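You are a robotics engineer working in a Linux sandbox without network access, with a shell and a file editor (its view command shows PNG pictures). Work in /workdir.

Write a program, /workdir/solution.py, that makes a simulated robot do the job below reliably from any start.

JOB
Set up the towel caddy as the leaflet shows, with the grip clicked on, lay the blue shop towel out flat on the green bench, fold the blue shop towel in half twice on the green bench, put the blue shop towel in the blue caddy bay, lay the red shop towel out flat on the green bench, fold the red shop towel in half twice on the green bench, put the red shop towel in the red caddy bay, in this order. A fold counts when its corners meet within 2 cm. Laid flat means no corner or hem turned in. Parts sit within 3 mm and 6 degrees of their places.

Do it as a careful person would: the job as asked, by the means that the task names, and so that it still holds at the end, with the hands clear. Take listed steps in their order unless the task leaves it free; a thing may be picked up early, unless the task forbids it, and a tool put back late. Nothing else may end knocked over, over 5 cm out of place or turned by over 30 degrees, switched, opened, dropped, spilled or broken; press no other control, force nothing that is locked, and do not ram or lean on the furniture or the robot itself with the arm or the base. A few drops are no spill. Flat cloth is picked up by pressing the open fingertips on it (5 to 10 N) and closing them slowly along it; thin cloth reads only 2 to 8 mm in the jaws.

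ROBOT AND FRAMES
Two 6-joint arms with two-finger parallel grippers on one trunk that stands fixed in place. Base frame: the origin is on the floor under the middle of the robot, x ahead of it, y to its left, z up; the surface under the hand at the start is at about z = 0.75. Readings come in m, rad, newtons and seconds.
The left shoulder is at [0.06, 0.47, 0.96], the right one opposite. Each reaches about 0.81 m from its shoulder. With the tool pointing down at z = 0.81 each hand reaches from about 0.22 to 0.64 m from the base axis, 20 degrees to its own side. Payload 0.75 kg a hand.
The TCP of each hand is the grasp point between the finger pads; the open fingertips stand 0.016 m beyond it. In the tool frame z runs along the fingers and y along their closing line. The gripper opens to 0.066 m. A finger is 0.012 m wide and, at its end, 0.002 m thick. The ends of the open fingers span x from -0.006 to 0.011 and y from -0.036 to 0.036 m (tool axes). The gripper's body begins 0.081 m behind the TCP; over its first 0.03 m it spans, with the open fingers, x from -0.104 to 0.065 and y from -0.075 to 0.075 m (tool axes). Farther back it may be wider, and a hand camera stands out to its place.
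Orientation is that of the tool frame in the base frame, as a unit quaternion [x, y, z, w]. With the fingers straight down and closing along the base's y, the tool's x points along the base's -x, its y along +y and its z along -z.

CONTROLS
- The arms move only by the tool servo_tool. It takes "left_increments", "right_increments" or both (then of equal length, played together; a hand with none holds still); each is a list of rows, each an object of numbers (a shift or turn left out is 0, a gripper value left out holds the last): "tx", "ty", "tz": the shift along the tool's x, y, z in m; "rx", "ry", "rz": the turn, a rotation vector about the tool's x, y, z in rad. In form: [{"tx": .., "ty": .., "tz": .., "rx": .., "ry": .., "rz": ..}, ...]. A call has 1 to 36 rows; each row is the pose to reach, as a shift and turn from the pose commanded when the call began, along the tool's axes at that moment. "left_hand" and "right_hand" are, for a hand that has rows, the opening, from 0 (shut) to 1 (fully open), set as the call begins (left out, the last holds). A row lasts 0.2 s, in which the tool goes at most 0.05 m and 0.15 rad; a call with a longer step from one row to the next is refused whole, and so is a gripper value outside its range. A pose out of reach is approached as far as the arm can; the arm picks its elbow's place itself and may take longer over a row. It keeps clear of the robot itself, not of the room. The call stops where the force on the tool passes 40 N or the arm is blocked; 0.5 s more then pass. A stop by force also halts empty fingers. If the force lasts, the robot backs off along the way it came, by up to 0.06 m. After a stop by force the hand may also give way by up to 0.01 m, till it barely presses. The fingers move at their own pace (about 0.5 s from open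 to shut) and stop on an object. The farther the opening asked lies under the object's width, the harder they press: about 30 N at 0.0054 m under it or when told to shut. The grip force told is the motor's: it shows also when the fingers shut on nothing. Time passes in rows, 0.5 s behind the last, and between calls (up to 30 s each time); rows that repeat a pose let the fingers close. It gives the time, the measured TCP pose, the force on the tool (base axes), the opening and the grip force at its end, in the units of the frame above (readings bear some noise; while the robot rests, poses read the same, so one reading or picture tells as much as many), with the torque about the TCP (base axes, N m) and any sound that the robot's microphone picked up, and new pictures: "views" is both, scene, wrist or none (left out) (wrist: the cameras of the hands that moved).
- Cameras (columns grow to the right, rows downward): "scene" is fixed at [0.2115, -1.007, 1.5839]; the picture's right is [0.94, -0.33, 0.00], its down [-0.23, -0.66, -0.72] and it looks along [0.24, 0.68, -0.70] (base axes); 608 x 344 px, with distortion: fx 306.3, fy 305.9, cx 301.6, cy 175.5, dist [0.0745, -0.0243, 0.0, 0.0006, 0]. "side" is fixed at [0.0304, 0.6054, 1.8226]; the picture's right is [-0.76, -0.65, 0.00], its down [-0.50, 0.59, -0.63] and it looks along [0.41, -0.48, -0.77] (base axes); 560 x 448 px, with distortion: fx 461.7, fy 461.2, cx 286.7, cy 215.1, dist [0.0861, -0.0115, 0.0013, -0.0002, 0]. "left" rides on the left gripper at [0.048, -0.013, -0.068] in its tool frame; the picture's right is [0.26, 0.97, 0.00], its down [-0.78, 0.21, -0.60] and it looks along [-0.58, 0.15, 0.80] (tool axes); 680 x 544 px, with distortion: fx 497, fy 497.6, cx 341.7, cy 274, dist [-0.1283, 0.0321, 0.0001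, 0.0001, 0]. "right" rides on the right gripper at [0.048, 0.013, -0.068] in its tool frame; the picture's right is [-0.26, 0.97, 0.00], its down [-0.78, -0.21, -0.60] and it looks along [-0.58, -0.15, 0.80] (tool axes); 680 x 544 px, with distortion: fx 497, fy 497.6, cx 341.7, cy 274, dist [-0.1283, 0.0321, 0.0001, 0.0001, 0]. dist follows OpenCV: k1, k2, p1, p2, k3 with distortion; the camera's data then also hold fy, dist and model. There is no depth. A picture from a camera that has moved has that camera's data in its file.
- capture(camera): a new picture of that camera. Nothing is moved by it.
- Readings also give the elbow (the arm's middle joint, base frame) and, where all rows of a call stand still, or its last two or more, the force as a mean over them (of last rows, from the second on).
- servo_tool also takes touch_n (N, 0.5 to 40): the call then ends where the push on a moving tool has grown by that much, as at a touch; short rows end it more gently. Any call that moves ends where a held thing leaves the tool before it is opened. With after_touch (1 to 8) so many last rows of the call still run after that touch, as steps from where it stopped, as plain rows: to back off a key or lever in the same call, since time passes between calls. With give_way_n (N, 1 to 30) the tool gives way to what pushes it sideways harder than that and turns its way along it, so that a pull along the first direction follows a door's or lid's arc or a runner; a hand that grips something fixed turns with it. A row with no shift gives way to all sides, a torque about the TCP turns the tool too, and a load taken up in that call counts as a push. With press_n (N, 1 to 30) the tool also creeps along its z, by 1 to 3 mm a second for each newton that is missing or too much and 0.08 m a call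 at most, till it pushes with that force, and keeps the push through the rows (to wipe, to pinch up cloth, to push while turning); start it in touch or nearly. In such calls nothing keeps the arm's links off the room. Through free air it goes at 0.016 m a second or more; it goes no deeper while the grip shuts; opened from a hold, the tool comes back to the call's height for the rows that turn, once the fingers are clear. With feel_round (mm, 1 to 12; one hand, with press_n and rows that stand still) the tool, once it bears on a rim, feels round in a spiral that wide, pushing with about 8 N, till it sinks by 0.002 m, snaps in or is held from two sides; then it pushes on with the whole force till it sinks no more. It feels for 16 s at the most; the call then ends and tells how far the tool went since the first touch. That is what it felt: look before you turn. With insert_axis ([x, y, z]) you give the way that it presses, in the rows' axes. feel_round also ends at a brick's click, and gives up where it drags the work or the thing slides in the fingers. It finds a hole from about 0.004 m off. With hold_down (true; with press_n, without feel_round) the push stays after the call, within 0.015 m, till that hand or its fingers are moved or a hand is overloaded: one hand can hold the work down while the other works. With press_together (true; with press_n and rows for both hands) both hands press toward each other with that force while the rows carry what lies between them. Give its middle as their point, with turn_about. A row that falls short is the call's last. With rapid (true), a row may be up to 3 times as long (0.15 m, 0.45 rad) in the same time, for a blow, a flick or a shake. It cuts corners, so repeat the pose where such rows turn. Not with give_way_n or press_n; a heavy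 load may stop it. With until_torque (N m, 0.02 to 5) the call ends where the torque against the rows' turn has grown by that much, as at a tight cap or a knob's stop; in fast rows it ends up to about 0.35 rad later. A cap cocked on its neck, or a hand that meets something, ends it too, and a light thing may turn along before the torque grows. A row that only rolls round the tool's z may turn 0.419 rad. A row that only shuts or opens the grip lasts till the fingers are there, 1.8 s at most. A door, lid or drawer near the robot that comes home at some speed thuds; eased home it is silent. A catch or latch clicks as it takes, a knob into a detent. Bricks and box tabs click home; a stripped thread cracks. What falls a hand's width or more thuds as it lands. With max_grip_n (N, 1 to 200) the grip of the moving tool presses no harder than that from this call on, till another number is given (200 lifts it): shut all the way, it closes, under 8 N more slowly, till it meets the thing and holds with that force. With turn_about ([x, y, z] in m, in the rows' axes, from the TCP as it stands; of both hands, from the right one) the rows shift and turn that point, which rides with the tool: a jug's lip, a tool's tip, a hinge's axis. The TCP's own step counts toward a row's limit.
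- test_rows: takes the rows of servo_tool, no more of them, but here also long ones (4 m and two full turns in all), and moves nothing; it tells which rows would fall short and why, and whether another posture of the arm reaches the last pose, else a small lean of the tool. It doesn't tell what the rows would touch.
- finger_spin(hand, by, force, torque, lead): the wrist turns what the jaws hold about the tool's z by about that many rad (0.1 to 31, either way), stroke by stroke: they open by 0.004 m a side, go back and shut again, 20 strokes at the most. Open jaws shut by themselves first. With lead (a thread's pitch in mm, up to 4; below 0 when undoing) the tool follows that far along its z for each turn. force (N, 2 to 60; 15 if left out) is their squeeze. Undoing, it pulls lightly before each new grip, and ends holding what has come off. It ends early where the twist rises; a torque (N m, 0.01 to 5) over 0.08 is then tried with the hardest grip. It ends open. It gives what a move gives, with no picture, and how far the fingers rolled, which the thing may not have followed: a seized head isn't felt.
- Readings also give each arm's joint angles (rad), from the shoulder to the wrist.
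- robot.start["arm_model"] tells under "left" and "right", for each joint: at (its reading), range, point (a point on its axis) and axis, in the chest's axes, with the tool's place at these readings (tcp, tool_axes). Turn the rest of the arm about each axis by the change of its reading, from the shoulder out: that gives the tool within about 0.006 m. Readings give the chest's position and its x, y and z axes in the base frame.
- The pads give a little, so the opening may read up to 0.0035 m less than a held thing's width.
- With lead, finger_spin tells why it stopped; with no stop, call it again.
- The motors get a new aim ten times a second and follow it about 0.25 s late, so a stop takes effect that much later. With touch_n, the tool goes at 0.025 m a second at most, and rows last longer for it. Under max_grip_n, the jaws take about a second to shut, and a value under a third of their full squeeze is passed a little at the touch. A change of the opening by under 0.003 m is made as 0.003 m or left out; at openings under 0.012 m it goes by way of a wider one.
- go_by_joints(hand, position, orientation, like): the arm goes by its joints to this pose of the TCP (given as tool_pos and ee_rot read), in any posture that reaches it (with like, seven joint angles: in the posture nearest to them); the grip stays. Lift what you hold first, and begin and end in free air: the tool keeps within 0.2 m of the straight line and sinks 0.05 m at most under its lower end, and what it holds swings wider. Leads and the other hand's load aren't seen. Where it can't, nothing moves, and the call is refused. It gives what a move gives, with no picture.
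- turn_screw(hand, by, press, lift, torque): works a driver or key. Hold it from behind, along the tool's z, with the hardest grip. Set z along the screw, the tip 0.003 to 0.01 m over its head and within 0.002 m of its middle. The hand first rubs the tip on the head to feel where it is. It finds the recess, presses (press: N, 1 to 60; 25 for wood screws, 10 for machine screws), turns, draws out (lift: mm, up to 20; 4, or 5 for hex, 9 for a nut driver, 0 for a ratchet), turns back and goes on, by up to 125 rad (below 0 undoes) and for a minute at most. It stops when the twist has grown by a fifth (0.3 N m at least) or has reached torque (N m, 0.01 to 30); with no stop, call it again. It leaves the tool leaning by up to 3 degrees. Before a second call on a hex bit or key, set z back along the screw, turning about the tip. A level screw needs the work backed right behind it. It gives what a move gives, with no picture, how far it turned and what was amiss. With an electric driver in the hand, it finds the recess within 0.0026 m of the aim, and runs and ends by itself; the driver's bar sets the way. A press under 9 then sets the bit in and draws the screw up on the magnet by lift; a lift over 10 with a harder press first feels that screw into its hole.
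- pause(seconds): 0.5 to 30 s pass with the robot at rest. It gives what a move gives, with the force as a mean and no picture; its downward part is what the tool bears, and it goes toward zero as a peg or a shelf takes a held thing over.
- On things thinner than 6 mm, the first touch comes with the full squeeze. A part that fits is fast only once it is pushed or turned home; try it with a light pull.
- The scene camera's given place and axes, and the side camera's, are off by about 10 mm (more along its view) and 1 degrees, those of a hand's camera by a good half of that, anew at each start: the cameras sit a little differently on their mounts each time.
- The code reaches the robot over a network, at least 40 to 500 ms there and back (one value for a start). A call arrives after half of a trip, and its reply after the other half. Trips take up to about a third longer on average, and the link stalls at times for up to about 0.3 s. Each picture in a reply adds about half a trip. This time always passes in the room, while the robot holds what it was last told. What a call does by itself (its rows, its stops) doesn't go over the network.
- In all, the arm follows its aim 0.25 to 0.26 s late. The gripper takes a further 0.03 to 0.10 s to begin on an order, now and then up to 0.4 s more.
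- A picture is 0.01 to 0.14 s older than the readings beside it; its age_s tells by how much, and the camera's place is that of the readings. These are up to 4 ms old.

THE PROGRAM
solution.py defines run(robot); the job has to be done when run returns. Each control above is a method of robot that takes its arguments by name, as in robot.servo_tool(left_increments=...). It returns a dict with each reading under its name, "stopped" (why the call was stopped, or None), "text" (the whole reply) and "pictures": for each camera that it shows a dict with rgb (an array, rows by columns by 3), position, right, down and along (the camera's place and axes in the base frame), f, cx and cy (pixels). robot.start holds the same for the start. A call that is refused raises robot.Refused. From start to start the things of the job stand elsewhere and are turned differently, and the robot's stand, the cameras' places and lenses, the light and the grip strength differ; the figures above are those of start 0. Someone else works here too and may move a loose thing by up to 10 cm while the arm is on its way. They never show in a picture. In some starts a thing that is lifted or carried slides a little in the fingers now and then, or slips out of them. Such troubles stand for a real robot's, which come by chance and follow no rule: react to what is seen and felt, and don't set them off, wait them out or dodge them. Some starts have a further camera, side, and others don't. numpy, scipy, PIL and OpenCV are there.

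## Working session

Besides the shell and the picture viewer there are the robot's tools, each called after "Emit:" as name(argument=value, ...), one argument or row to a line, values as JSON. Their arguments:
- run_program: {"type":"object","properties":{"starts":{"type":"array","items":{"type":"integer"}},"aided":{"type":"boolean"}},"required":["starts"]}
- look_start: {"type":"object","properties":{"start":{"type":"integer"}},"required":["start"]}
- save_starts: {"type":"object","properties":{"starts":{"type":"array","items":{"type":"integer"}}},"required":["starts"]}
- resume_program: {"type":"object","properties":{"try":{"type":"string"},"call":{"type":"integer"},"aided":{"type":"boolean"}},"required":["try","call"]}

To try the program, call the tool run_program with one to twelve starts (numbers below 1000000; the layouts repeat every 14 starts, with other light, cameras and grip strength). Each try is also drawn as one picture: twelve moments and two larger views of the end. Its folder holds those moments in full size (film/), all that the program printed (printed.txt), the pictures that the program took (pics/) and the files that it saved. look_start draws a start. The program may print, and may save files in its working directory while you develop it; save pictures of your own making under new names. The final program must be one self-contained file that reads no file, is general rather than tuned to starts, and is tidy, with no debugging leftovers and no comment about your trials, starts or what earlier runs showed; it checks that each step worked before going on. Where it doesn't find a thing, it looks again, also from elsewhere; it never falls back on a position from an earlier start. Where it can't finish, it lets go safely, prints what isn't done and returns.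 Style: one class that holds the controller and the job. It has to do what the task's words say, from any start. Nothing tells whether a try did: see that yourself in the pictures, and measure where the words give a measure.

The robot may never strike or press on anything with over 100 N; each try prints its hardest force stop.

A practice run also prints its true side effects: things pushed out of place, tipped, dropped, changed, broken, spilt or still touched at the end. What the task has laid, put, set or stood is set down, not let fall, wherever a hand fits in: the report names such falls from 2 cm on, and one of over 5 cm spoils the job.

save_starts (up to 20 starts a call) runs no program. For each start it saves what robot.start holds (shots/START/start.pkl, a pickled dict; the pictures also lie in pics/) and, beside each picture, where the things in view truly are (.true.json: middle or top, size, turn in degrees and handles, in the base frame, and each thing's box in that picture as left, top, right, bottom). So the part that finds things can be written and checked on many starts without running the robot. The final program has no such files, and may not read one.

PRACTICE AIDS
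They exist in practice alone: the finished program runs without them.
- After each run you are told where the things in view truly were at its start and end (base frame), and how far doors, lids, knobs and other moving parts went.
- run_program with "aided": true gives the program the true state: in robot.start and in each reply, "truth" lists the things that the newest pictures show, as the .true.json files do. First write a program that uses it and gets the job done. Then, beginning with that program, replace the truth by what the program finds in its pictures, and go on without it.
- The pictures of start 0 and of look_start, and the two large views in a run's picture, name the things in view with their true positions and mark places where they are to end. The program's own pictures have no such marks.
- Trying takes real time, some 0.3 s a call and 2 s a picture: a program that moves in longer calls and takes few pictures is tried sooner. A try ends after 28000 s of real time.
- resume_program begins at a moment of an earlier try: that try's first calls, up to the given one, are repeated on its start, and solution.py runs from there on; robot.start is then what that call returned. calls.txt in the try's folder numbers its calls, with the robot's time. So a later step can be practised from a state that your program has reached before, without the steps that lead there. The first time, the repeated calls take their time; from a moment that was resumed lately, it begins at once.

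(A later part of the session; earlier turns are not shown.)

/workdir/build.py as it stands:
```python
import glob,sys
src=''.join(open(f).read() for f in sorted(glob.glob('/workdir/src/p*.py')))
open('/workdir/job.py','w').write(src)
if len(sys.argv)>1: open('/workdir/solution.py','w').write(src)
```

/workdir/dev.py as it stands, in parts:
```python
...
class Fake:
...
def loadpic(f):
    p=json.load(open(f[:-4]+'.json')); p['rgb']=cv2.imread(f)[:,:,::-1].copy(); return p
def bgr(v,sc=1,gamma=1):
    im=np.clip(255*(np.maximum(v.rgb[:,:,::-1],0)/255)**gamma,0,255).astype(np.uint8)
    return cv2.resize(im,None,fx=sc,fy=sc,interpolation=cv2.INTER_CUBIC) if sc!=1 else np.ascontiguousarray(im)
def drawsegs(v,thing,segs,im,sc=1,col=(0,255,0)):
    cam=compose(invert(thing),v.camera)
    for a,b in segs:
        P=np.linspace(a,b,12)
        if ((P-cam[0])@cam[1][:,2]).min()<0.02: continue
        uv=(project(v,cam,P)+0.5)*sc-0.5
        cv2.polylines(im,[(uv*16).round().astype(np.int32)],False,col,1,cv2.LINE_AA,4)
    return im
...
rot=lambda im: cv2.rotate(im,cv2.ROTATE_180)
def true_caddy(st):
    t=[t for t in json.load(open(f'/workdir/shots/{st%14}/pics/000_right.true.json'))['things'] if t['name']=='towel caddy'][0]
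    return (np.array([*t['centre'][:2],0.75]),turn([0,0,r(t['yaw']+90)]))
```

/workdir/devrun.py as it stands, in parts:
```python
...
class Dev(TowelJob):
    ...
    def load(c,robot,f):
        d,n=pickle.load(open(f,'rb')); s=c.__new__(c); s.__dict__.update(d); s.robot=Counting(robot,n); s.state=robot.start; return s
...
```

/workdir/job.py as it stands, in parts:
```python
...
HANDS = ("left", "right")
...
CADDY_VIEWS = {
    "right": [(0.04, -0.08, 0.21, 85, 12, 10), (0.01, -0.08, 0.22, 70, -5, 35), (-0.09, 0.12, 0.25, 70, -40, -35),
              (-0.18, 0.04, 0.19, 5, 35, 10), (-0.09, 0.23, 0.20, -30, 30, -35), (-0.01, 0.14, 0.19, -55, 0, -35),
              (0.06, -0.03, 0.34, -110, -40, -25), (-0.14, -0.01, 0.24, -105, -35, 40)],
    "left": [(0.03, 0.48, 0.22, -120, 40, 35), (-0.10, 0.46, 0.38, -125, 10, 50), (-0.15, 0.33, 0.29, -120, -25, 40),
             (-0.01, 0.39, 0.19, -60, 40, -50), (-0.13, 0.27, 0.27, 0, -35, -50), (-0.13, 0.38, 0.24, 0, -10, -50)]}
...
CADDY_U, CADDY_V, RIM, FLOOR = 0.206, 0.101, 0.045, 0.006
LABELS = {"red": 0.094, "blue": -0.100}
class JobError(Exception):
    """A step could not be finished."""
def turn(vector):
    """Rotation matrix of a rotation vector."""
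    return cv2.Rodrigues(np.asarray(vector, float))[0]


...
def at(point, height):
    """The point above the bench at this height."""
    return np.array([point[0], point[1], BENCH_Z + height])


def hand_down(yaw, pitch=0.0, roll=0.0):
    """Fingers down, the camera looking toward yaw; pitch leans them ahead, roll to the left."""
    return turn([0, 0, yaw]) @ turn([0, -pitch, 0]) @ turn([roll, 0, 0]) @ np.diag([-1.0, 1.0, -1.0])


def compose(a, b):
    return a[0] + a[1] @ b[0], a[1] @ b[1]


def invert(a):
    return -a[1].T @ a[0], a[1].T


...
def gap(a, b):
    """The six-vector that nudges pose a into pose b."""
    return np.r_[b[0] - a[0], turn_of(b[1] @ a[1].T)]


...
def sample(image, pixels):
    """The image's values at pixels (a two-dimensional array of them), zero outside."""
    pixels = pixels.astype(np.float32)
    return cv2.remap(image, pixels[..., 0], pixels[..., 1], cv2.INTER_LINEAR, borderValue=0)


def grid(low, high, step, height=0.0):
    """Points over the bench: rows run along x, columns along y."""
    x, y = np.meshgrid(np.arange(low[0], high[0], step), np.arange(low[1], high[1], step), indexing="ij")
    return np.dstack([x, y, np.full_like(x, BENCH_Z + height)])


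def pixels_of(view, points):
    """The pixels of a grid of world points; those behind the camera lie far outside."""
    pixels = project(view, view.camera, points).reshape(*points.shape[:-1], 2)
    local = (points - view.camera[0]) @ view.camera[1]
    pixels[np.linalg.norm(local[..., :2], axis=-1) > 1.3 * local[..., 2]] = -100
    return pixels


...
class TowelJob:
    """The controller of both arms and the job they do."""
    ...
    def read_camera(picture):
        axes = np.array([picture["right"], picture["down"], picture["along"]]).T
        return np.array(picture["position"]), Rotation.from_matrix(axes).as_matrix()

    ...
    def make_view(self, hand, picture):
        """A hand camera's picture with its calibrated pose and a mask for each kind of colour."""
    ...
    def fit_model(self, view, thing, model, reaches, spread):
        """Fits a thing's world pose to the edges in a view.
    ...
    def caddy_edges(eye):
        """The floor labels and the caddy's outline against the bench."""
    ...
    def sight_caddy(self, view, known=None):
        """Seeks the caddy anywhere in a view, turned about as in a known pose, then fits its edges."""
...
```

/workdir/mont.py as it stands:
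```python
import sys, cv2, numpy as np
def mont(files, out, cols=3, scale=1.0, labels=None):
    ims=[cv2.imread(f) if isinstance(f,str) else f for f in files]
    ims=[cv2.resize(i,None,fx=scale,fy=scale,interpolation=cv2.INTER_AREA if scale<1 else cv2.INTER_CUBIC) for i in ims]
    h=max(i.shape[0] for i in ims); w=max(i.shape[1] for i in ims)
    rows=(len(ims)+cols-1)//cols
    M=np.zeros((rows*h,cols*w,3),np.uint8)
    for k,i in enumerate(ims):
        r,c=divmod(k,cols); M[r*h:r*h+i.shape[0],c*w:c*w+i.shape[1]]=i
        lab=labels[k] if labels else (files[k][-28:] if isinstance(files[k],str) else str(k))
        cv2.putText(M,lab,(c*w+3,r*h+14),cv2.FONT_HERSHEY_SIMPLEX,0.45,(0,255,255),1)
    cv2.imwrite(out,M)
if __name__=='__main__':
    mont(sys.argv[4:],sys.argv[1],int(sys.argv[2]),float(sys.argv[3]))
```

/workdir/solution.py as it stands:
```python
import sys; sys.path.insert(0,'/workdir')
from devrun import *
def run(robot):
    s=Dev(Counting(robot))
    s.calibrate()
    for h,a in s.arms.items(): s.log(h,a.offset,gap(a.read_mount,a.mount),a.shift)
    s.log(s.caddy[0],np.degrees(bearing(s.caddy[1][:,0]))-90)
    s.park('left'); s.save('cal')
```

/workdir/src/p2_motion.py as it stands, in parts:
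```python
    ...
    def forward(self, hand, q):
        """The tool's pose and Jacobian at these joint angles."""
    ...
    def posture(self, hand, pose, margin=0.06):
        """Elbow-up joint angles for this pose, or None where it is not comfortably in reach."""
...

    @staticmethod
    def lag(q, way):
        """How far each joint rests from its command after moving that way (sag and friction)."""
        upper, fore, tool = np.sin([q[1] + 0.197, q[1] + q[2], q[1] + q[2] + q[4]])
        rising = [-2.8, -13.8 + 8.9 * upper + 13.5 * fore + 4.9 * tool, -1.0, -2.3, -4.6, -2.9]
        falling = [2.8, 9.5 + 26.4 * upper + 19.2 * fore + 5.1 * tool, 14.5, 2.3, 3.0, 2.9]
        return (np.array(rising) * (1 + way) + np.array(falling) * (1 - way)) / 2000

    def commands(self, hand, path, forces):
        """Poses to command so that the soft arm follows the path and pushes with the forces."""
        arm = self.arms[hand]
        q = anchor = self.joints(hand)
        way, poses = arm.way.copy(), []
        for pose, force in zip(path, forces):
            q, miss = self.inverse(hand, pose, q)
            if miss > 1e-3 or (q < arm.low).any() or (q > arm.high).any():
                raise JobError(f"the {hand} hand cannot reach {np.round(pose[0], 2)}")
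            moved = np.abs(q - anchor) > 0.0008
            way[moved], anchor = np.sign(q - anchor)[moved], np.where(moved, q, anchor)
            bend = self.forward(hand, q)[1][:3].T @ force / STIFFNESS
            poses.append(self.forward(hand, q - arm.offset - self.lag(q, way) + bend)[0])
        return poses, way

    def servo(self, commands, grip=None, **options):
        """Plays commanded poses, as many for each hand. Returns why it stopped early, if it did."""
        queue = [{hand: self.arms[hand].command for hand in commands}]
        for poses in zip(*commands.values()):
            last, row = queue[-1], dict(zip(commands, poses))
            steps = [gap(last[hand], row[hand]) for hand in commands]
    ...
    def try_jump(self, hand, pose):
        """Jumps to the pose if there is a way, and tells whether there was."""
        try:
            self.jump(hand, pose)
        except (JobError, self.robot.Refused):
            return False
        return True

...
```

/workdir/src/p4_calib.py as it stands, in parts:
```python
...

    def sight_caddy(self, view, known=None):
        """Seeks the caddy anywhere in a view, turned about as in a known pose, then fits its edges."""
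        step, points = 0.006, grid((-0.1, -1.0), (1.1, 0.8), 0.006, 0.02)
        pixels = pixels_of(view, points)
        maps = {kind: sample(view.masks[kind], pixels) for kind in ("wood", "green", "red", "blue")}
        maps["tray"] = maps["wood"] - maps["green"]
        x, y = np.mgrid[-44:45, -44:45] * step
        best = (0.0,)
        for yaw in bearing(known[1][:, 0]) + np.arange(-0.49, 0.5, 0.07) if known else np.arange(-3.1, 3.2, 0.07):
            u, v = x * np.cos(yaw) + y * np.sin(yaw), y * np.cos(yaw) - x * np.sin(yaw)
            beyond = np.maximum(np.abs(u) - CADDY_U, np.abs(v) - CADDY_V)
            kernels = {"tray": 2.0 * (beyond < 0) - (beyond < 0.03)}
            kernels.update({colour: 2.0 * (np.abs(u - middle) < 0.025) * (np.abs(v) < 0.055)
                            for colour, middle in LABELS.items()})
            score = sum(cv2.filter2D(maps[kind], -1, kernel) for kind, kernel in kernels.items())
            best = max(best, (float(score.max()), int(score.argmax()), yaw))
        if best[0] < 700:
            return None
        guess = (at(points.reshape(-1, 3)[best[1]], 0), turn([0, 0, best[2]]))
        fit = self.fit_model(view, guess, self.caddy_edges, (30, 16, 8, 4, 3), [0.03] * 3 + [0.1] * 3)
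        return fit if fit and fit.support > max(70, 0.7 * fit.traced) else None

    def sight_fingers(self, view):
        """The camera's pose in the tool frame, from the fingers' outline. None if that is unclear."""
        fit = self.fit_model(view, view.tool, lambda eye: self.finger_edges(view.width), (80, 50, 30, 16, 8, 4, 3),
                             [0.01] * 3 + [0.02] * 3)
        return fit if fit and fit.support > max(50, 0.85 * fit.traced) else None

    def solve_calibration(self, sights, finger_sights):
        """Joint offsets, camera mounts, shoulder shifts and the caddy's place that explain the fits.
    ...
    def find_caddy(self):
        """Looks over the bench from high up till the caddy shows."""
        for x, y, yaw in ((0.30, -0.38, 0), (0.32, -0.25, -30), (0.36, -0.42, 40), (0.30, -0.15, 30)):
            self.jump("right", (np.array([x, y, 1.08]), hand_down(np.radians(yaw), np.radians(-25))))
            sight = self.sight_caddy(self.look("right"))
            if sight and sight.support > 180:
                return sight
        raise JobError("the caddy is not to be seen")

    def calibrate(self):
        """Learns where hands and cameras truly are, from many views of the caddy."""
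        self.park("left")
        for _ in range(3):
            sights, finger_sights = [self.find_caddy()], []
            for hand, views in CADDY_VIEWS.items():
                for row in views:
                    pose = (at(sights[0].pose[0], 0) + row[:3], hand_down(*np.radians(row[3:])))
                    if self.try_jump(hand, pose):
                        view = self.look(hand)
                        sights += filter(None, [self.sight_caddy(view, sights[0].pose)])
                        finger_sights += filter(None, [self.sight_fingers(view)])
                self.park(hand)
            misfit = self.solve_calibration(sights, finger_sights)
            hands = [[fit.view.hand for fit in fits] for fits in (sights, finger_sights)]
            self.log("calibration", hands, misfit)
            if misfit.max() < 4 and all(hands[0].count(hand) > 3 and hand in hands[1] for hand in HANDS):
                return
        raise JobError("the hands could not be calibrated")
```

Emit:
run_program(
  starts=[0,5,9],
  aided=true,
)

```text
start 0: the program crashed; ended at 157 s after 97 calls; force stops 0; side effects: none; picture: runs/008_start0/film.png
truly, at the start (base frame, m): towel caddy middle [0.417, -0.388, 0.772], turned -86.0 degrees; caddy divider middle [0.607, -0.374, 0.792], turned -86.0 degrees; blue name clip middle [0.28, -0.398, 0.776], turned -86.0 degrees; red name clip middle [0.375, -0.391, 0.776], turned -86.0 degrees; divider grip middle [0.467, -0.384, 0.769], turned -86.0 degrees; blue shop towel middle [0.297, 0.231, 0.768], its own corners [[0.32, 0.31, 0.751], [0.263, 0.245, 0.751], [0.245, 0.111, 0.751], [0.38, 0.222, 0.751]], 24% lying open; green bench top [0.52, -0.05, 0.75], turned -90.0 degrees; blue caddy bay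 top [0.318, -0.395, 0.756], turned -86.0 degrees; red shop towel middle [0.499, 0.257, 0.767], its own corners [[0.396, 0.22, 0.752], [0.456, 0.223, 0.751], [0.594, 0.3, 0.751], [0.478, 0.359, 0.751]], 28% lying open; red caddy bay top [0.511, -0.381, 0.756], turned -86.0 degrees
truly, at the end (base frame, m): towel caddy middle [0.417, -0.388, 0.772], turned -86.0 degrees; caddy divider middle [0.607, -0.374, 0.792], turned -86.0 degrees; blue name clip middle [0.28, -0.398, 0.776], turned -86.0 degrees; red name clip middle [0.375, -0.391, 0.776], turned -86.0 degrees; divider grip middle [0.467, -0.384, 0.769], turned -86.0 degrees; blue shop towel middle [0.297, 0.231, 0.768], its own corners [[0.32, 0.31, 0.751], [0.263, 0.245, 0.751], [0.245, 0.111, 0.751], [0.38, 0.222, 0.751]], 24% lying open; green bench top [0.52, -0.05, 0.75], turned -90.0 degrees; blue caddy bay top [0.318, -0.395, 0.756], turned -86.0 degrees; red shop towel middle [0.499, 0.257, 0.767], its own corners [[0.396, 0.22, 0.752], [0.456, 0.223, 0.751], [0.594, 0.3, 0.751], [0.478, 0.359, 0.751]], 28% lying open; red caddy bay top [0.511, -0.381, 0.756], turned -86.0 degrees; mug middle [0.39, -0.77, 0.972], turned -120.0 degrees; mug middle [0.57, -0.75, 0.972], turned -160.0 degrees
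Traceback (most recent call last):
  File "solution.py", line 5, in run
    s.calibrate()
    ~~~~~~~~~~~^^
  File "/workdir/job.py", line 579, in calibrate
    raise JobError("the hands could not be calibrated")
job.JobError: the hands could not be calibrated

start 5: the program crashed; ended at 135 s after 93 calls; force stops 0; side effects: none; picture: runs/008_start5/film.png
truly, at the start (base frame, m): towel caddy middle [0.402, -0.376, 0.772], turned -94.0 degrees; caddy divider middle [0.591, -0.388, 0.792], turned -94.0 degrees; blue name clip middle [0.264, -0.368, 0.776], turned -94.0 degrees; red name clip middle [0.36, -0.374, 0.776], turned -94.0 degrees; divider grip middle [0.452, -0.38, 0.769], turned -94.0 degrees; blue shop towel middle [0.297, 0.231, 0.768], its own corners [[0.32, 0.31, 0.751], [0.263, 0.245, 0.751], [0.245, 0.111, 0.751], [0.38, 0.222, 0.751]], 24% lying open; green bench top [0.52, -0.05, 0.75], turned -90.0 degrees; blue caddy bay top [0.302, -0.37, 0.756], turned -94.0 degrees; red shop towel middle [0.499, 0.257, 0.767], its own corners [[0.396, 0.22, 0.752], [0.456, 0.223, 0.751], [0.594, 0.3, 0.751], [0.478, 0.359, 0.751]], 28% lying open; red caddy bay top [0.495, -0.382, 0.756], turned -94.0 degrees; towel caddy leaflet middle [0.759, -0.38, 0.883], turned -90.0 degrees; mug middle [0.39, -0.77, 0.972], turned -120.0 degrees; mug middle [0.57, -0.75, 0.972], turned -160.0 degrees
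truly, at the end (base frame, m): towel caddy middle [0.402, -0.376, 0.772], turned -94.0 degrees; caddy divider middle [0.591, -0.388, 0.792], turned -94.0 degrees; blue name clip middle [0.264, -0.368, 0.776], turned -94.0 degrees; red name clip middle [0.36, -0.374, 0.776], turned -94.0 degrees; divider grip middle [0.452, -0.38, 0.769], turned -94.0 degrees; blue shop towel middle [0.297, 0.231, 0.768], its own corners [[0.32, 0.31, 0.751], [0.263, 0.245, 0.751], [0.245, 0.111, 0.751], [0.38, 0.222, 0.751]], 24% lying open; green bench top [0.52, -0.05, 0.75], turned -90.0 degrees; blue caddy bay top [0.302, -0.37, 0.756], turned -94.0 degrees; red shop towel middle [0.499, 0.257, 0.767], its own corners [[0.396, 0.22, 0.752], [0.456, 0.223, 0.751], [0.594, 0.3, 0.751], [0.478, 0.359, 0.751]], 28% lying open; red caddy bay top [0.495, -0.382, 0.756], turned -94.0 degrees; mug middle [0.39, -0.77, 0.972], turned -120.0 degrees; mug middle [0.57, -0.75, 0.972], turned -160.0 degrees
Traceback (most recent call last):
  File "solution.py", line 5, in run
    s.calibrate()
    ~~~~~~~~~~~^^
  File "/workdir/job.py", line 579, in calibrate
    raise JobError("the hands could not be calibrated")
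job.JobError: the hands could not be calibrated

start 9: the program crashed; ended at 157 s after 97 calls; force stops 0; side effects: none; picture: runs/008_start9/film.png
truly, at the start (base frame, m): towel caddy middle [0.417, -0.402, 0.772], turned -100.0 degrees; caddy divider middle [0.604, -0.435, 0.792], turned -100.0 degrees; blue name clip middle [0.281, -0.378, 0.776], turned -100.0 degrees; red name clip middle [0.375, -0.395, 0.776], turned -100.0 degrees; divider grip middle [0.466, -0.411, 0.769], turned -100.0 degrees; blue shop towel middle [0.297, 0.231, 0.768], its own corners [[0.32, 0.31, 0.751], [0.263, 0.245, 0.751], [0.245, 0.111, 0.751], [0.38, 0.222, 0.751]], 24% lying open; green bench top [0.52, -0.05, 0.75], turned -90.0 degrees; blue caddy bay top [0.318, -0.385, 0.756], turned -100.0 degrees; red shop towel middle [0.499, 0.257, 0.767], its own corners [[0.396, 0.22, 0.752], [0.456, 0.223, 0.751], [0.594, 0.3, 0.751], [0.478, 0.359, 0.751]], 28% lying open; red caddy bay top [0.509, -0.418, 0.756], turned -100.0 degrees
truly, at the end (base frame, m): towel caddy middle [0.417, -0.402, 0.772], turned -100.0 degrees; caddy divider middle [0.604, -0.435, 0.792], turned -100.0 degrees; blue name clip middle [0.281, -0.378, 0.776], turned -100.0 degrees; red name clip middle [0.375, -0.395, 0.776], turned -100.0 degrees; divider grip middle [0.466, -0.411, 0.769], turned -100.0 degrees; blue shop towel middle [0.297, 0.231, 0.768], its own corners [[0.32, 0.31, 0.751], [0.263, 0.245, 0.751], [0.245, 0.111, 0.751], [0.38, 0.222, 0.751]], 24% lying open; green bench top [0.52, -0.05, 0.75], turned -90.0 degrees; blue caddy bay top [0.318, -0.385, 0.756], turned -100.0 degrees; red shop towel middle [0.499, 0.257, 0.767], its own corners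 [[0.396, 0.22, 0.752], [0.456, 0.223, 0.751], [0.594, 0.3, 0.751], [0.478, 0.359, 0.751]], 28% lying open; red caddy bay top [0.509, -0.418, 0.756], turned -100.0 degrees; mug middle [0.39, -0.77, 0.972], turned -120.0 degrees; mug middle [0.57, -0.75, 0.972], turned -160.0 degrees
Traceback (most recent call last):
  File "solution.py", line 5, in run
    s.calibrate()
    ~~~~~~~~~~~^^
  File "/workdir/job.py", line 579, in calibrate
    raise JobError("the hands could not be calibrated")
job.JobError: the hands could not be calibrated
```

```bash
cd /workdir && cat runs/008*/log.txt; tail -3 runs/008_start0/calls.txt
```

```text
[33 54s] calibration [['right', 'right', 'right', 'right', 'right', 'right', 'right', 'right', 'left', 'left', 'left', 'left', 'left'], ['right', 'right', 'right', 'right', 'right', 'right', 'left', 'left', 'left', 'left', 'left', 'left']] [  2.3898   1.95     2.0194 102.7278  36.284   74.4612  17.3372   3.8624   2.495    1.1048   1.5235   2.3808   0.5738]
[65 105s] calibration [['right', 'right', 'right', 'right', 'right', 'right', 'right', 'right', 'left', 'left', 'left', 'left', 'left'], ['right', 'right', 'right', 'right', 'right', 'right', 'right', 'right', 'left', 'left', 'left', 'left', 'left', 'left']] [ 10.9422   5.6264   8.2934  16.6451  25.4423 157.4676   9.52    18.9655   1.4742   0.9673   2.3035   4.2388   2.2172]
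[97 157s] calibration [['right', 'right', 'right', 'right', 'right', 'right', 'right', 'right', 'left', 'left', 'left', 'left'], ['right', 'right', 'right', 'right', 'right', 'right', 'right', 'right', 'left', 'left', 'left', 'left', 'left']] [ 7.2697  3.7036  3.2447 43.4195 67.6575 41.9757  6.3782 11.6452  0.9442  1.3352  2.5727  1.1761]
[33 49s] calibration [['right', 'right', 'right', 'right', 'right', 'right', 'right', 'left', 'left', 'left', 'left', 'left'], ['right', 'right', 'right', 'right', 'right', 'left', 'left', 'left', 'left', 'left']] [ 3.2137  2.2385  3.2988 88.4007  7.3502  2.8979 13.5847  3.3883  1.3956  2.4547  1.0459  1.8996]
[63 92s] calibration [['right', 'right', 'right', 'right', 'right', 'right', 'right', 'left', 'left', 'left', 'left'], ['right', 'right', 'right', 'right', 'right', 'left', 'left', 'left', 'left', 'left']] [14.2502  9.7011  6.8187 95.1096 21.9898 17.2492  9.5206  1.137   1.4107  1.0977  1.0249]
[93 135s] calibration [['right', 'right', 'right', 'right', 'right', 'right', 'left', 'left', 'left', 'left', 'left'], ['right', 'right', 'right', 'right', 'left', 'left', 'left', 'left', 'left']] [1.2734 0.826  1.1014 1.3536 1.0417 0.8206 4.753  1.334  1.5646 1.5712 1.1663]
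[33 54s] calibration [['right', 'right', 'right', 'right', 'right', 'right', 'right', 'left', 'left', 'left'], ['right', 'right', 'right', 'right', 'right', 'right', 'right', 'left', 'left', 'left', 'left', 'left', 'left']] [ 1.8363  0.9931  1.6316 57.5451 54.3256  1.3659  2.7888  1.3965  1.5857  2.6002]
[65 105s] calibration [['right', 'right', 'right', 'right', 'right', 'right', 'right', 'right', 'right', 'left', 'left', 'left', 'left'], ['right', 'right', 'right', 'right', 'right', 'right', 'left', 'left', 'left', 'left', 'left', 'left']] [  2.3242   6.8626  42.3126 111.0092   4.7326   3.324   42.9972   4.8244   7.1908   1.6452   1.9652   2.8951   2.1157]
[97 157s] calibration [['right', 'right', 'right', 'right', 'right', 'right', 'right', 'right', 'left', 'left', 'left', 'left'], ['right', 'right', 'right', 'right', 'right', 'right', 'right', 'left', 'left', 'left', 'left', 'left']] [ 0.528   1.4419  1.8216  1.0132  1.2632 51.0967  1.9982  0.7495  1.6943  1.1042  3.4106  1.2613]
95 153.6 s go_by_joints
96 154.0 s capture
97 156.7 s go_by_joints
```

```bash
cd /workdir && cat > t8.py <<'EOF'
from dev import *
import sys
st=0; s=TowelJob(Fake(st)); ims=[]; lab=[]
fs=sorted(glob.glob(f'runs/008_start{st}/pics/*_right.png'))[1:10]
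T=true_caddy(st)
for f in fs:
    p=loadpic(f); tool=compose(s.read_camera(p),invert(s.arms['right'].read_mount)); q=s.posture('right',tool,-0.1)
    s.state=dict(s.state); s.state['right_joint angles']=np.insert(q,2,0); s.state['right_tool_pos']=tool[0]; s.state['right_ee_rot']=Rotation.from_matrix(tool[1]).as_quat()
    v=s.make_view('right',p); fit=s.sight_caddy(v,T)
    print(f[-13:],p['age_s'],q,fit and (fit.support,fit.traced,gap(T,fit.pose)*1000))
    im=bgr(v)
    if fit: drawsegs(v,fit.pose,[(l.points[0],l.points[-1]) for l in s.caddy_edges(fit.camera[0])],im)
    ims.append(rot(im)); lab.append(f[-13:])
mont(ims,'v/a.png',3,0.7,lab)
EOF
python3 t8.py; head -24 runs/008_start0/calls.txt | tr '\n' ';'
```

```text
003_right.png 0.022 [ 0.3 -0.1  1.7  0.1  2.   0.3] (293, 293, array([ -2.5, -23.6,  19.6, -52.1,  -6.5, -26.6]))
006_right.png 0.021 [-0.1  0.3  1.6  0.2  1.5 -1.7] (155, 157, array([  1.5, -20.7,   6.3, -30.1,  17.2, -21.8]))
008_right.png 0.047 [-0.1  0.5  1.3  0.1  1.9 -1.3] (161, 161, array([  5.3, -26.1,   6.1, -64.5,  10.3, -17.2]))
011_right.png 0.028 [ 1.   0.1  1.9 -0.7  1.7 -0.3] (91, 91, array([135.5,  15.7,  30.7, -12.6, -54.3,  -6.2]))
013_right.png 0.039 [ 0.7 -0.9  2.8 -0.3  0.7  0.7] None
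016_right.png 0.042 [ 1.   0.6  1.3 -0.5  1.9  1.7] (85, 101, array([ -1.1, -25. ,  15.8, 171.9, -14.8, -89.8]))
018_right.png 0.044 [ 0.5  0.6  1.2 -0.   2.   1.5] (80, 80, array([ -61.1,  -40.3,    2.7,   72.7,   32.6, -103.9]))
021_right.png 0.039 [-0.2  0.4  1.1  0.7  2.   1.7] (142, 142, array([-35.3, -15.2,  15. , -36.5,  47.8, -12.9]))
023_right.png 0.016 [-0.  -1.   2.8  0.5  0.6  1.8] (225, 225, array([-15.6,   6.2,  10.6,   1.7,  20.2,  -6.8]))
1 2.3 s go_by_joints;2 3.8 s go_by_joints;3 4.3 s capture;4 7.8 s go_by_joints;5 8.2 s capture;6 10.1 s go_by_joints;7 10.5 s capture;8 13.3 s go_by_joints;9 13.6 s capture;10 16.2 s go_by_joints;11 16.6 s capture;12 19.9 s go_by_joints;13 20.3 s capture;14 22.3 s go_by_joints;15 22.6 s capture;16 25.0 s go_by_joints;17 25.3 s capture;18 28.6 s go_by_joints;19 29.0 s capture;20 31.6 s go_by_joints;21 34.4 s go_by_joints;22 34.8 s capture;23 37.9 s go_by_joints;24 38.3 s capture;
```

View /workdir/v/a.png

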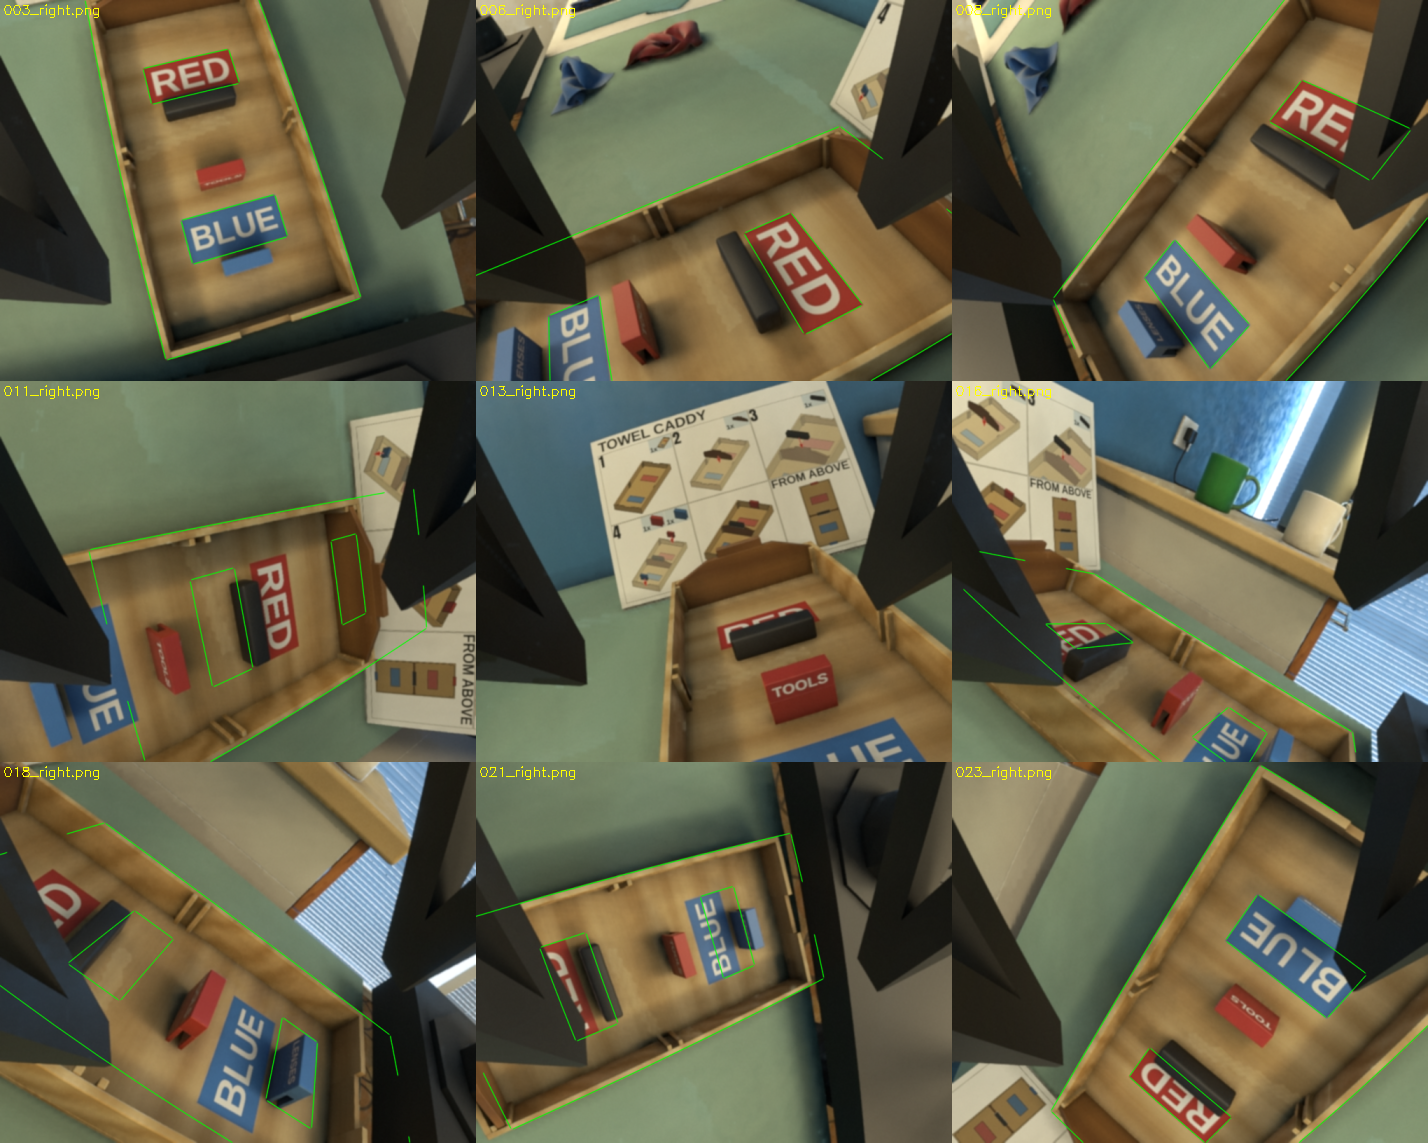

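```bash
cd /workdir && python3 - <<'EOF'
p='src/p4_calib.py'; s=open(p).read()
a=s.index("    def sight_caddy"); b=s.index("    def sight_fingers")
s=s[:a]+'''    @staticmethod
    def search_caddy(view):
        """The rough pose that best matches the caddy's colours, anywhere on the bench."""
        step, points = 0.006, grid((0.0, -0.9), (1.0, 0.7), 0.006, 0.02)
        pixels = pixels_of(view, points)
        maps = {kind: sample(view.masks[kind], pixels) for kind in ("wood", "green", "red", "blue")}
        maps["tray"] = maps["wood"] - maps["green"]
        x, y = np.mgrid[-44:45, -44:45] * step
        best = (-np.inf,)
        for yaw in np.arange(-3.1, 3.2, 0.07):
            u, v = x * np.cos(yaw) + y * np.sin(yaw), y * np.cos(yaw) - x * np.sin(yaw)
            beyond = np.maximum(np.abs(u) - CADDY_U, np.abs(v) - CADDY_V)
            kernels = {"tray": 2.0 * (beyond < 0) - (beyond < 0.03)}
            kernels.update({colour: 2.0 * (np.abs(u - middle) < 0.025) * (np.abs(v) < 0.055)
                            for colour, middle in LABELS.items()})
            score = sum(cv2.filter2D(maps[kind], -1, kernel) for kind, kernel in kernels.items())
            best = max(best, (float(score.max()), int(score.argmax()), yaw))
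        return at(points.reshape(-1, 3)[best[1]], 0), turn([0, 0, best[2]])

    def sight_caddy(self, view, guess, doubt=0.025):
        """The best fit of the caddy's edges near a guessed pose, or None."""
        starts = [compose(guess, (doubt * np.array([u, v, 0]), np.eye(3)))
                  for u, v in ((0, 0), (1, 0), (-1, 0), (0, 1), (0, -1))[:5 if doubt else 1]]
        fits = [self.fit_model(view, start, self.caddy_edges, (30, 16, 8, 4, 3)[0 if doubt else 2:],
                               [0.03] * 3 + [0.1] * 3) for start in starts]
        return max((fit for fit in fits if fit and fit.support > 70), key=lambda fit: fit.support, default=None)

'''+s[b:]
s=s.replace('''            sight = self.sight_caddy(self.look("right"))
''','''            view = self.look("right")
            sight = self.sight_caddy(view, self.search_caddy(view))
''')
a=s.index("    def calibrate")
s=s[:a]+'''    def update(self, view):
        """The view with its poses brought up to the present calibration."""
        arm = self.arms[view.hand]
        view.tool = self.forward(view.hand, view.motors + arm.offset)[0]
        view.camera = compose(view.tool, arm.mount)
        return view

    def calibrate(self):
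        """Learns where hands and cameras truly are, from many views of the caddy."""
        self.park("left")
        for _ in range(3):
            sights, fingers = [self.find_caddy()], []
            views, self.caddy = [sights[0].view], sights[0].pose
            for hand, rows in CADDY_VIEWS.items():
                for row in rows:
                    if self.try_jump(hand, (at(self.caddy[0], 0) + row[:3], hand_down(*np.radians(row[3:])))):
                        views.append(self.look(hand))
                        sights += filter(None, [self.sight_caddy(views[-1], self.caddy)])
                        fingers += filter(None, [self.sight_fingers(views[-1])])
                        misfit = self.solve_calibration(sights, fingers)
                        if misfit.max() > 5:
                            sights.pop(int(np.argmax(misfit)))
                            self.solve_calibration(sights, fingers)
                self.park(hand)
            sights = list(filter(None, [self.sight_caddy(self.update(view), self.caddy, 0) for view in views]))
            misfit = self.solve_calibration(sights, fingers)
            hands = [fit.view.hand for fit, miss in zip(sights, misfit) if miss < 3]
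            self.log("calibration", len(views), [fit.support for fit in sights], len(fingers), misfit)
            if all(hands.count(hand) > 3 and any(fit.view.hand == hand for fit in fingers) for hand in HANDS) \\
                    and len(hands) > 0.75 * len(views):
                return
        raise JobError("the hands could not be calibrated")

'''
open(p,'w').write(s)
EOF
python3 build.py
cat >> dev.py <<'EOF'
def view_of(s,f,width=0.066):
    h='left' if 'left' in f.split('/')[-1] else 'right'
    p=loadpic(f); tool=compose(s.read_camera(p),invert(s.arms[h].read_mount)); q=s.posture(h,tool,-0.3)
    s.state=dict(s.state); s.state[h+'_joint angles']=np.insert(q,2,0); s.state[h+'_tool_pos']=tool[0]; s.state[h+'_ee_rot']=Rotation.from_matrix(tool[1]).as_quat(); s.state[h+'_gripper_width']=width
    return s.make_view(h,p)
EOF
cat > t8.py <<'EOF'
from dev import *
for st in (0,5,9):
    class R(TowelJob):
        def log(s,*a): print(*a)
        def park(s,h): pass
        def jump(s,h,p):
            f=s.fs[0]
            if h not in f: raise JobError()
            c=compose(p,s.arms[h].mount)[1][:,2]
            if c@json.load(open(f[:-4]+'.json'))['along']<0.985: raise JobError()
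        def look(s,h): return view_of(s,s.fs.pop(0))
    s=R(Fake(st)); s.robot.Refused=KeyError; s.fs=[f for f in sorted(glob.glob(f'runs/008_start{st}/pics/*.png')) if '000_' not in f]
    t=time.time(); s.calibrate(); print(time.time()-t, gap(true_caddy(st),s.caddy)*1000)
    for h,a in s.arms.items(): print(h,a.offset*1000,gap(a.read_mount,a.mount)*1000,a.shift*1000)
EOF
python3 t8.py
```

```text
calibration 15 [292, 155, 161, 202, 160, 137, 172, 214, 225, 95, 107, 80, 81] 12 [1.  1.6 2.3 3.3 1.5 2.9 2.4 3.  2.  1.7 1.1 1.1 0.7]
calibration 15 [293, 156, 154, 162, 139, 144, 180, 184, 223, 94, 197, 266, 249, 160] 14 [0.9 1.3 1.4 3.4 1.8 3.2 2.3 2.6 1.1 1.1 0.7 1.2 2.  0.7]
24.125880002975464 [-0.2  0.1  0.   0.   0.   6.6]
left [-6.2 -1.4 -5.  14.1 17.8  3.7] [ -0.3  -2.4   5.5   8.7 -11.  -10. ] [-0.4  0.9 -2.4]
right [-10.   -2.8   6.3  27.8  -5.4 -51.1] [-11.2   1.1  14.8  -2.4   0.7   0.5] [ 0.4 -0.9  1.1]
calibration 15 [292, 162, 176, 207, 159, 155, 197, 192, 216, 100, 195, 254, 229, 168] 10 [1.4 1.2 1.5 3.3 2.7 2.2 0.7 1.9 1.4 1.2 0.7 0.9 1.6 0.7]
10.092073917388916 [-3.   1.5  0.   0.   0.  11.1]
left [ -0.1  -1.9  -3.5  -2.3  25.1 -10.5] [ 1.  -0.1  1.6 -5.8 -2.8 -0.2] [-1.3  0.3 -2.7]
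right [-11.2   0.8   1.7  37.9  14.6 -17.2] [-5.9 -3.9  2.8 -2.6 -0.   5.6] [ 1.3 -0.3  1.3]
calibration 15 [296, 128, 170, 177, 186, 165, 192, 186, 252, 74, 197, 260, 215, 153] 13 [0.5 1.  2.  1.6 1.3 1.5 1.2 1.9 1.3 1.1 1.4 1.3 2.6 1.7]
10.939601421356201 [5.1 1.7 0.  0.  0.  7.4]
left [ -2.7  12.5  -3.4 -37.7  26.8   2. ] [ -9.7  -0.1   9.2  -5.3   6.  -11.4] [ 1.7 -1.4  1.9]
right [ 11.5  -2.3   6.  -20.7 -44.9   7.7] [ 8.2 -1.2 -0.7  6.8  6.1  3.6] [-1.7  1.4  0.7]
```

```bash
cd /workdir && cat > t9.py <<'EOF'
from dev import *
D={}
for st in (0,5,9):
    class R(TowelJob):
        def log(s,*a): pass
        def park(s,h): pass
        def jump(s,h,p):
            f=s.fs[0]
            if h not in f: raise JobError()
            c=compose(p,s.arms[h].mount)[1][:,2]
            if c@json.load(open(f[:-4]+'.json'))['along']<0.985: raise JobError()
        def look(s,h): return view_of(s,s.fs.pop(0))
    s=R(Fake(st)); s.robot.Refused=KeyError; fs=[f for f in sorted(glob.glob(f'runs/008_start{st}/pics/*.png')) if '000_' not in f]; s.fs=fs[:]
    s.calibrate(); S=[];F=[]
    for f in fs:
        v=view_of(s,f); S+=filter(None,[s.sight_caddy(v,s.caddy,0)]); F+=filter(None,[s.sight_fingers(v)])
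    for f in S+F: f.view=SimpleNamespace(hand=f.view.hand,motors=f.view.motors)
    D[st]=(S,F)
pickle.dump(D,open('cal2.pkl','wb'))
EOF
python3 t9.py
cat > t10.py <<'EOF'
from dev import *
D=pickle.load(open('cal2.pkl','rb'))
for st,(S,F) in D.items():
    s=TowelJob(Fake(st)); m=s.solve_calibration(S,F); print(st,gap(true_caddy(st),s.caddy)*1000)
    m0=s.solve_calibration(S,[]); 
    for h,a in s.arms.items(): print(h,a.offset*1000,gap(a.read_mount,a.mount)*1000,a.shift*1000)
    s.solve_calibration(S,F)
    for h,a in s.arms.items(): print(h,a.offset*1000,gap(a.read_mount,a.mount)*1000,a.shift*1000)
    if st==0:
      for f,mm,m00 in zip(S,m,m0):
        a=s.arms[f.view.hand]; c=compose(invert(s.caddy),compose(s.forward(f.view.hand,f.view.motors+a.offset)[0],a.mount))
        print(f.view.hand[0],f.view.motors,f'{mm:.1f} {m00:.1f}',gap(f.camera,c)*1000,f.support)
EOF
python3 t10.py
```

```text
0 [-0.2  0.3  0.   0.   0.   6.4]
left [-5.7 -8.   0.7 14.2 16.6 11.9] [-2.1 -1.5  6.1  9.3 -8.1 -1.5] [-0.5  1.1 -3.3]
right [-10.   -3.3   6.1  28.2  -4.9 -43.1] [-10.7   1.2  14.8  -3.1   0.8  -6.2] [ 0.5 -1.1  0.9]
left [-6.2 -2.6 -4.3 14.4 17.9  3.4] [ -0.3  -2.4   5.5   8.6 -11.  -10.1] [-0.4  1.  -3. ]
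right [ -9.9  -2.9   6.2  28.4  -5.5 -50.6] [-11.2   1.1  14.8  -2.5   0.9   0.5] [ 0.4 -1.   1.2]
r [ 0.3 -0.1  1.7  0.1  2.   0.3] 0.9 1.1 [-0.5  0.   0.4 -0.9 -1.   0.4] 292
r [-0.1  0.3  1.6  0.2  1.5 -1.7] 1.7 1.9 [ 1.  -1.  -1.7  3.1  1.6  2.3] 156
r [-0.1  0.5  1.3  0.1  1.9 -1.3] 2.1 2.1 [ 0.5  1.9  1.2 -9.6  1.1  0.7] 158
r [ 1.   0.1  1.9 -0.7  1.7 -0.3] 3.2 3.0 [ 1.  -1.2  1.  11.6  2.9  0.9] 202
r [ 0.7 -0.9  2.8 -0.3  0.7  0.7] 1.4 1.3 [ 0.3  0.3  0.8  2.4  1.2 -0.8] 160
r [ 1.   0.6  1.3 -0.5  1.9  1.7] 2.8 2.5 [ 1.1 -0.2  2.3  6.5  5.6 -2.7] 138
r [ 0.5  0.6  1.2 -0.   2.   1.5] 2.4 2.1 [ 1.2 -1.1  1.9  6.   4.1 -2.7] 172
r [-0.2  0.4  1.1  0.7  2.   1.7] 3.2 3.4 [  0.2   2.5   0.4 -10.6   4.    1.3] 214
r [-0.  -1.   2.8  0.5  0.6  1.8] 2.4 2.0 [-0.6  1.4 -0.5 -7.4  3.1  0.1] 225
l [ 0.6  0.3  1.7  1.   0.6 -1.9] 2.1 2.1 [ 10.1  -4.2  -4.8  -3.7   5.3 -13. ] 95
l [ 1.1 -0.   1.6 -0.4  0.8 -0.8] 1.0 0.9 [ 2.7  0.5  0.6  0.6  3.2 -3.2] 187
l [ 1.5  0.8  0.7 -0.8  1.5 -0.8] 1.3 0.7 [ 0.6  0.8  0.2  0.3  2.9 -0.4] 274
l [1.  0.7 0.9 1.  1.1 1. ] 2.6 1.7 [-0.  -2.1  1.5  6.4 -0.  -0.5] 253
l [1.  0.3 1.6 0.9 0.7 0.4] 0.8 0.4 [-0.2 -0.6  0.3  1.6 -0.3  0.3] 176
r [ 0.3 -0.1  1.7  0.1  2.   0.3] 1.0 1.0 [-0.3 -0.6  0.4 -0.4 -1.   0.7] 293
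r [-0.1  0.3  1.6  0.2  1.5 -1.6] 1.1 1.4 [ 0.7 -0.5 -0.7  0.   1.2  1.5] 156
r [-0.   0.5  1.3  0.1  1.9 -1.2] 1.3 1.4 [ 0.   1.2  0.6 -5.8 -0.7 -0.9] 154
r [ 1.1  0.2  1.8 -0.7  1.7 -0.3] 3.5 3.5 [ 1.  -1.8  1.6 13.2  4.2  0.7] 162
r [ 0.9 -0.8  2.8 -0.5  0.7  1.1] 2.0 2.1 [ 0.3  0.2  1.   5.3  2.1 -0.6] 139
r [ 1.1  0.7  1.1 -0.5  2.   1.8] 3.4 3.1 [ 1.8 -0.   2.8  7.5  6.3 -4.5] 145
r [ 0.6  0.7  1.1 -0.1  2.   1.6] 2.5 2.2 [ 0.9 -0.7  2.   5.5  3.3 -2.2] 180
r [-0.2  0.4  1.2  0.7  1.9  1.8] 2.5 2.6 [-0.2  2.3  0.2 -9.5  2.5  1.1] 184
r [ 0.3 -1.   2.8 -0.   0.5  2.4] 1.0 0.7 [-0.4 -0.1 -0.1 -0.   2.  -0.1] 223
l [ 0.6  0.3  1.7  1.   0.6 -2. ] 1.2 1.2 [ 5.6 -2.1 -3.7 -3.6  1.9 -7.4] 94
l [ 1.1 -0.1  1.7 -0.4  0.7 -0.8] 0.8 0.6 [ 0.9  0.8 -0.1 -0.5  1.4 -1.3] 197
l [ 1.5  0.6  0.9 -0.8  1.5 -0.8] 1.4 0.6 [ 0.3  1.1 -0.4 -0.8  2.2 -0.1] 266
l [1.  0.7 1.  1.  1.1 0.9] 1.9 0.8 [-0.2 -1.3  1.1  4.5 -0.2  0. ] 249
l [0.9 0.3 1.7 1.  0.7 0.4] 0.5 0.8 [ 0.5 -0.2  0.6  1.2  0.5 -0.4] 160
r [ 0.3 -0.1  1.7  0.1  2.   0.4] 0.7 0.7 [-0.2 -0.5  0.2 -0.1 -0.7  0.3] 289
r [-0.1  0.3  1.5  0.2  1.5 -1.6] 1.0 1.1 [ 0.6 -0.3 -0.6 -0.2  0.1  1. ] 151
r [-0.   0.5  1.3  0.1  1.9 -1.2] 1.6 1.7 [ 0.2  1.4  0.7 -7.5  0.2 -0.3] 158
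r [ 1.1  0.1  1.9 -0.7  1.7 -0.2] 3.5 3.5 [ 0.6 -1.6  0.8 13.2  1.7  1. ] 157
r [ 0.8 -0.9  2.8 -0.3  0.7  0.9] 1.6 1.7 [ 0.3  0.   0.7  4.4  1.6 -0.8] 151
r [ 1.1  0.6  1.3 -0.5  1.9  1.8] 3.5 3.2 [ 0.9 -0.2  2.4  7.4  6.1 -2. ] 144
r [ 0.6  0.6  1.2 -0.1  1.9  1.6] 1.4 1.2 [-0.4 -0.1  0.8  2.9  1.7  0.8] 163
r [-0.2  0.4  1.1  0.7  2.   1.8] 2.3 2.3 [-0.4  2.3  0.3 -9.7  1.7  0.8] 159
r [ 0.1 -1.   2.8  0.4  0.6  1.9] 1.7 1.4 [-0.6  0.9 -0.4 -4.7  2.6  0.2] 237
l [ 0.6  0.3  1.7  1.   0.6 -2. ] 1.2 1.2 [ 6.6 -1.9 -3.9 -3.9  2.4 -8.6] 94
l [ 1.1 -0.1  1.7 -0.4  0.7 -0.9] 1.3 0.8 [ 2.7  1.1  0.2 -0.1  2.2 -3.3] 195
l [ 1.4  0.6  1.  -0.8  1.4 -0.8] 1.5 0.8 [ 0.3  1.1 -0.4 -1.1  2.4 -0. ] 270
l [1.  0.6 1.1 1.  1.1 0.9] 1.8 0.8 [ 0.  -1.2  1.1  4.4 -0.1  0.7] 251
l [0.9 0.2 1.7 1.  0.7 0.4] 0.7 1.0 [ 0.7 -0.3 -0.   0.6  0.  -0.8] 155
5 [-2.9  1.5  0.   0.   0.  10.7]
left [-0.  -1.6 -4.7 -3.3 26.6 -8.4] [ 1.3 -0.1 -0.1 -5.2 -3.8  1.2] [-1.1  0.  -3.9]
right [-9.5  0.   2.  38.1 14.5 -9.5] [-6.3 -4.1  2.9 -3.3  0.1 -1.1] [ 1.1 -0.   1.1]
left [  0.   -1.4  -4.2  -2.6  25.3 -10.7] [ 1.  -0.1  1.6 -5.9 -3.  -0.2] [-1.3  0.4 -2.7]
right [-11.    0.3   2.2  38.   14.3 -16.8] [-6.  -3.9  2.8 -2.7 -0.1  5.5] [ 1.3 -0.4  1.1]
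9 [4.9 2.4 0.  0.  0.  8.4]
left [ -2.2   7.9   0.5 -37.7  26.   12.7] [-10.6   0.2   9.4  -4.8   7.8  -1.5] [ 1.7 -1.2  1. ]
right [ 12.9  -2.3   5.4 -20.5 -44.5  10. ] [ 8.4 -0.9 -0.1  6.8  5.1  1.7] [-1.7  1.2  0.9]
left [ -2.6   8.7   0.  -37.5  26.6   2.8] [ -9.8  -0.1   9.2  -5.2   6.4 -11.1] [ 1.8 -1.6  1. ]
right [ 12.8  -2.6   6.  -20.5 -45.    8.1] [ 8.2 -1.1 -0.7  7.1  6.2  3.5] [-1.8  1.6  0.5]
```

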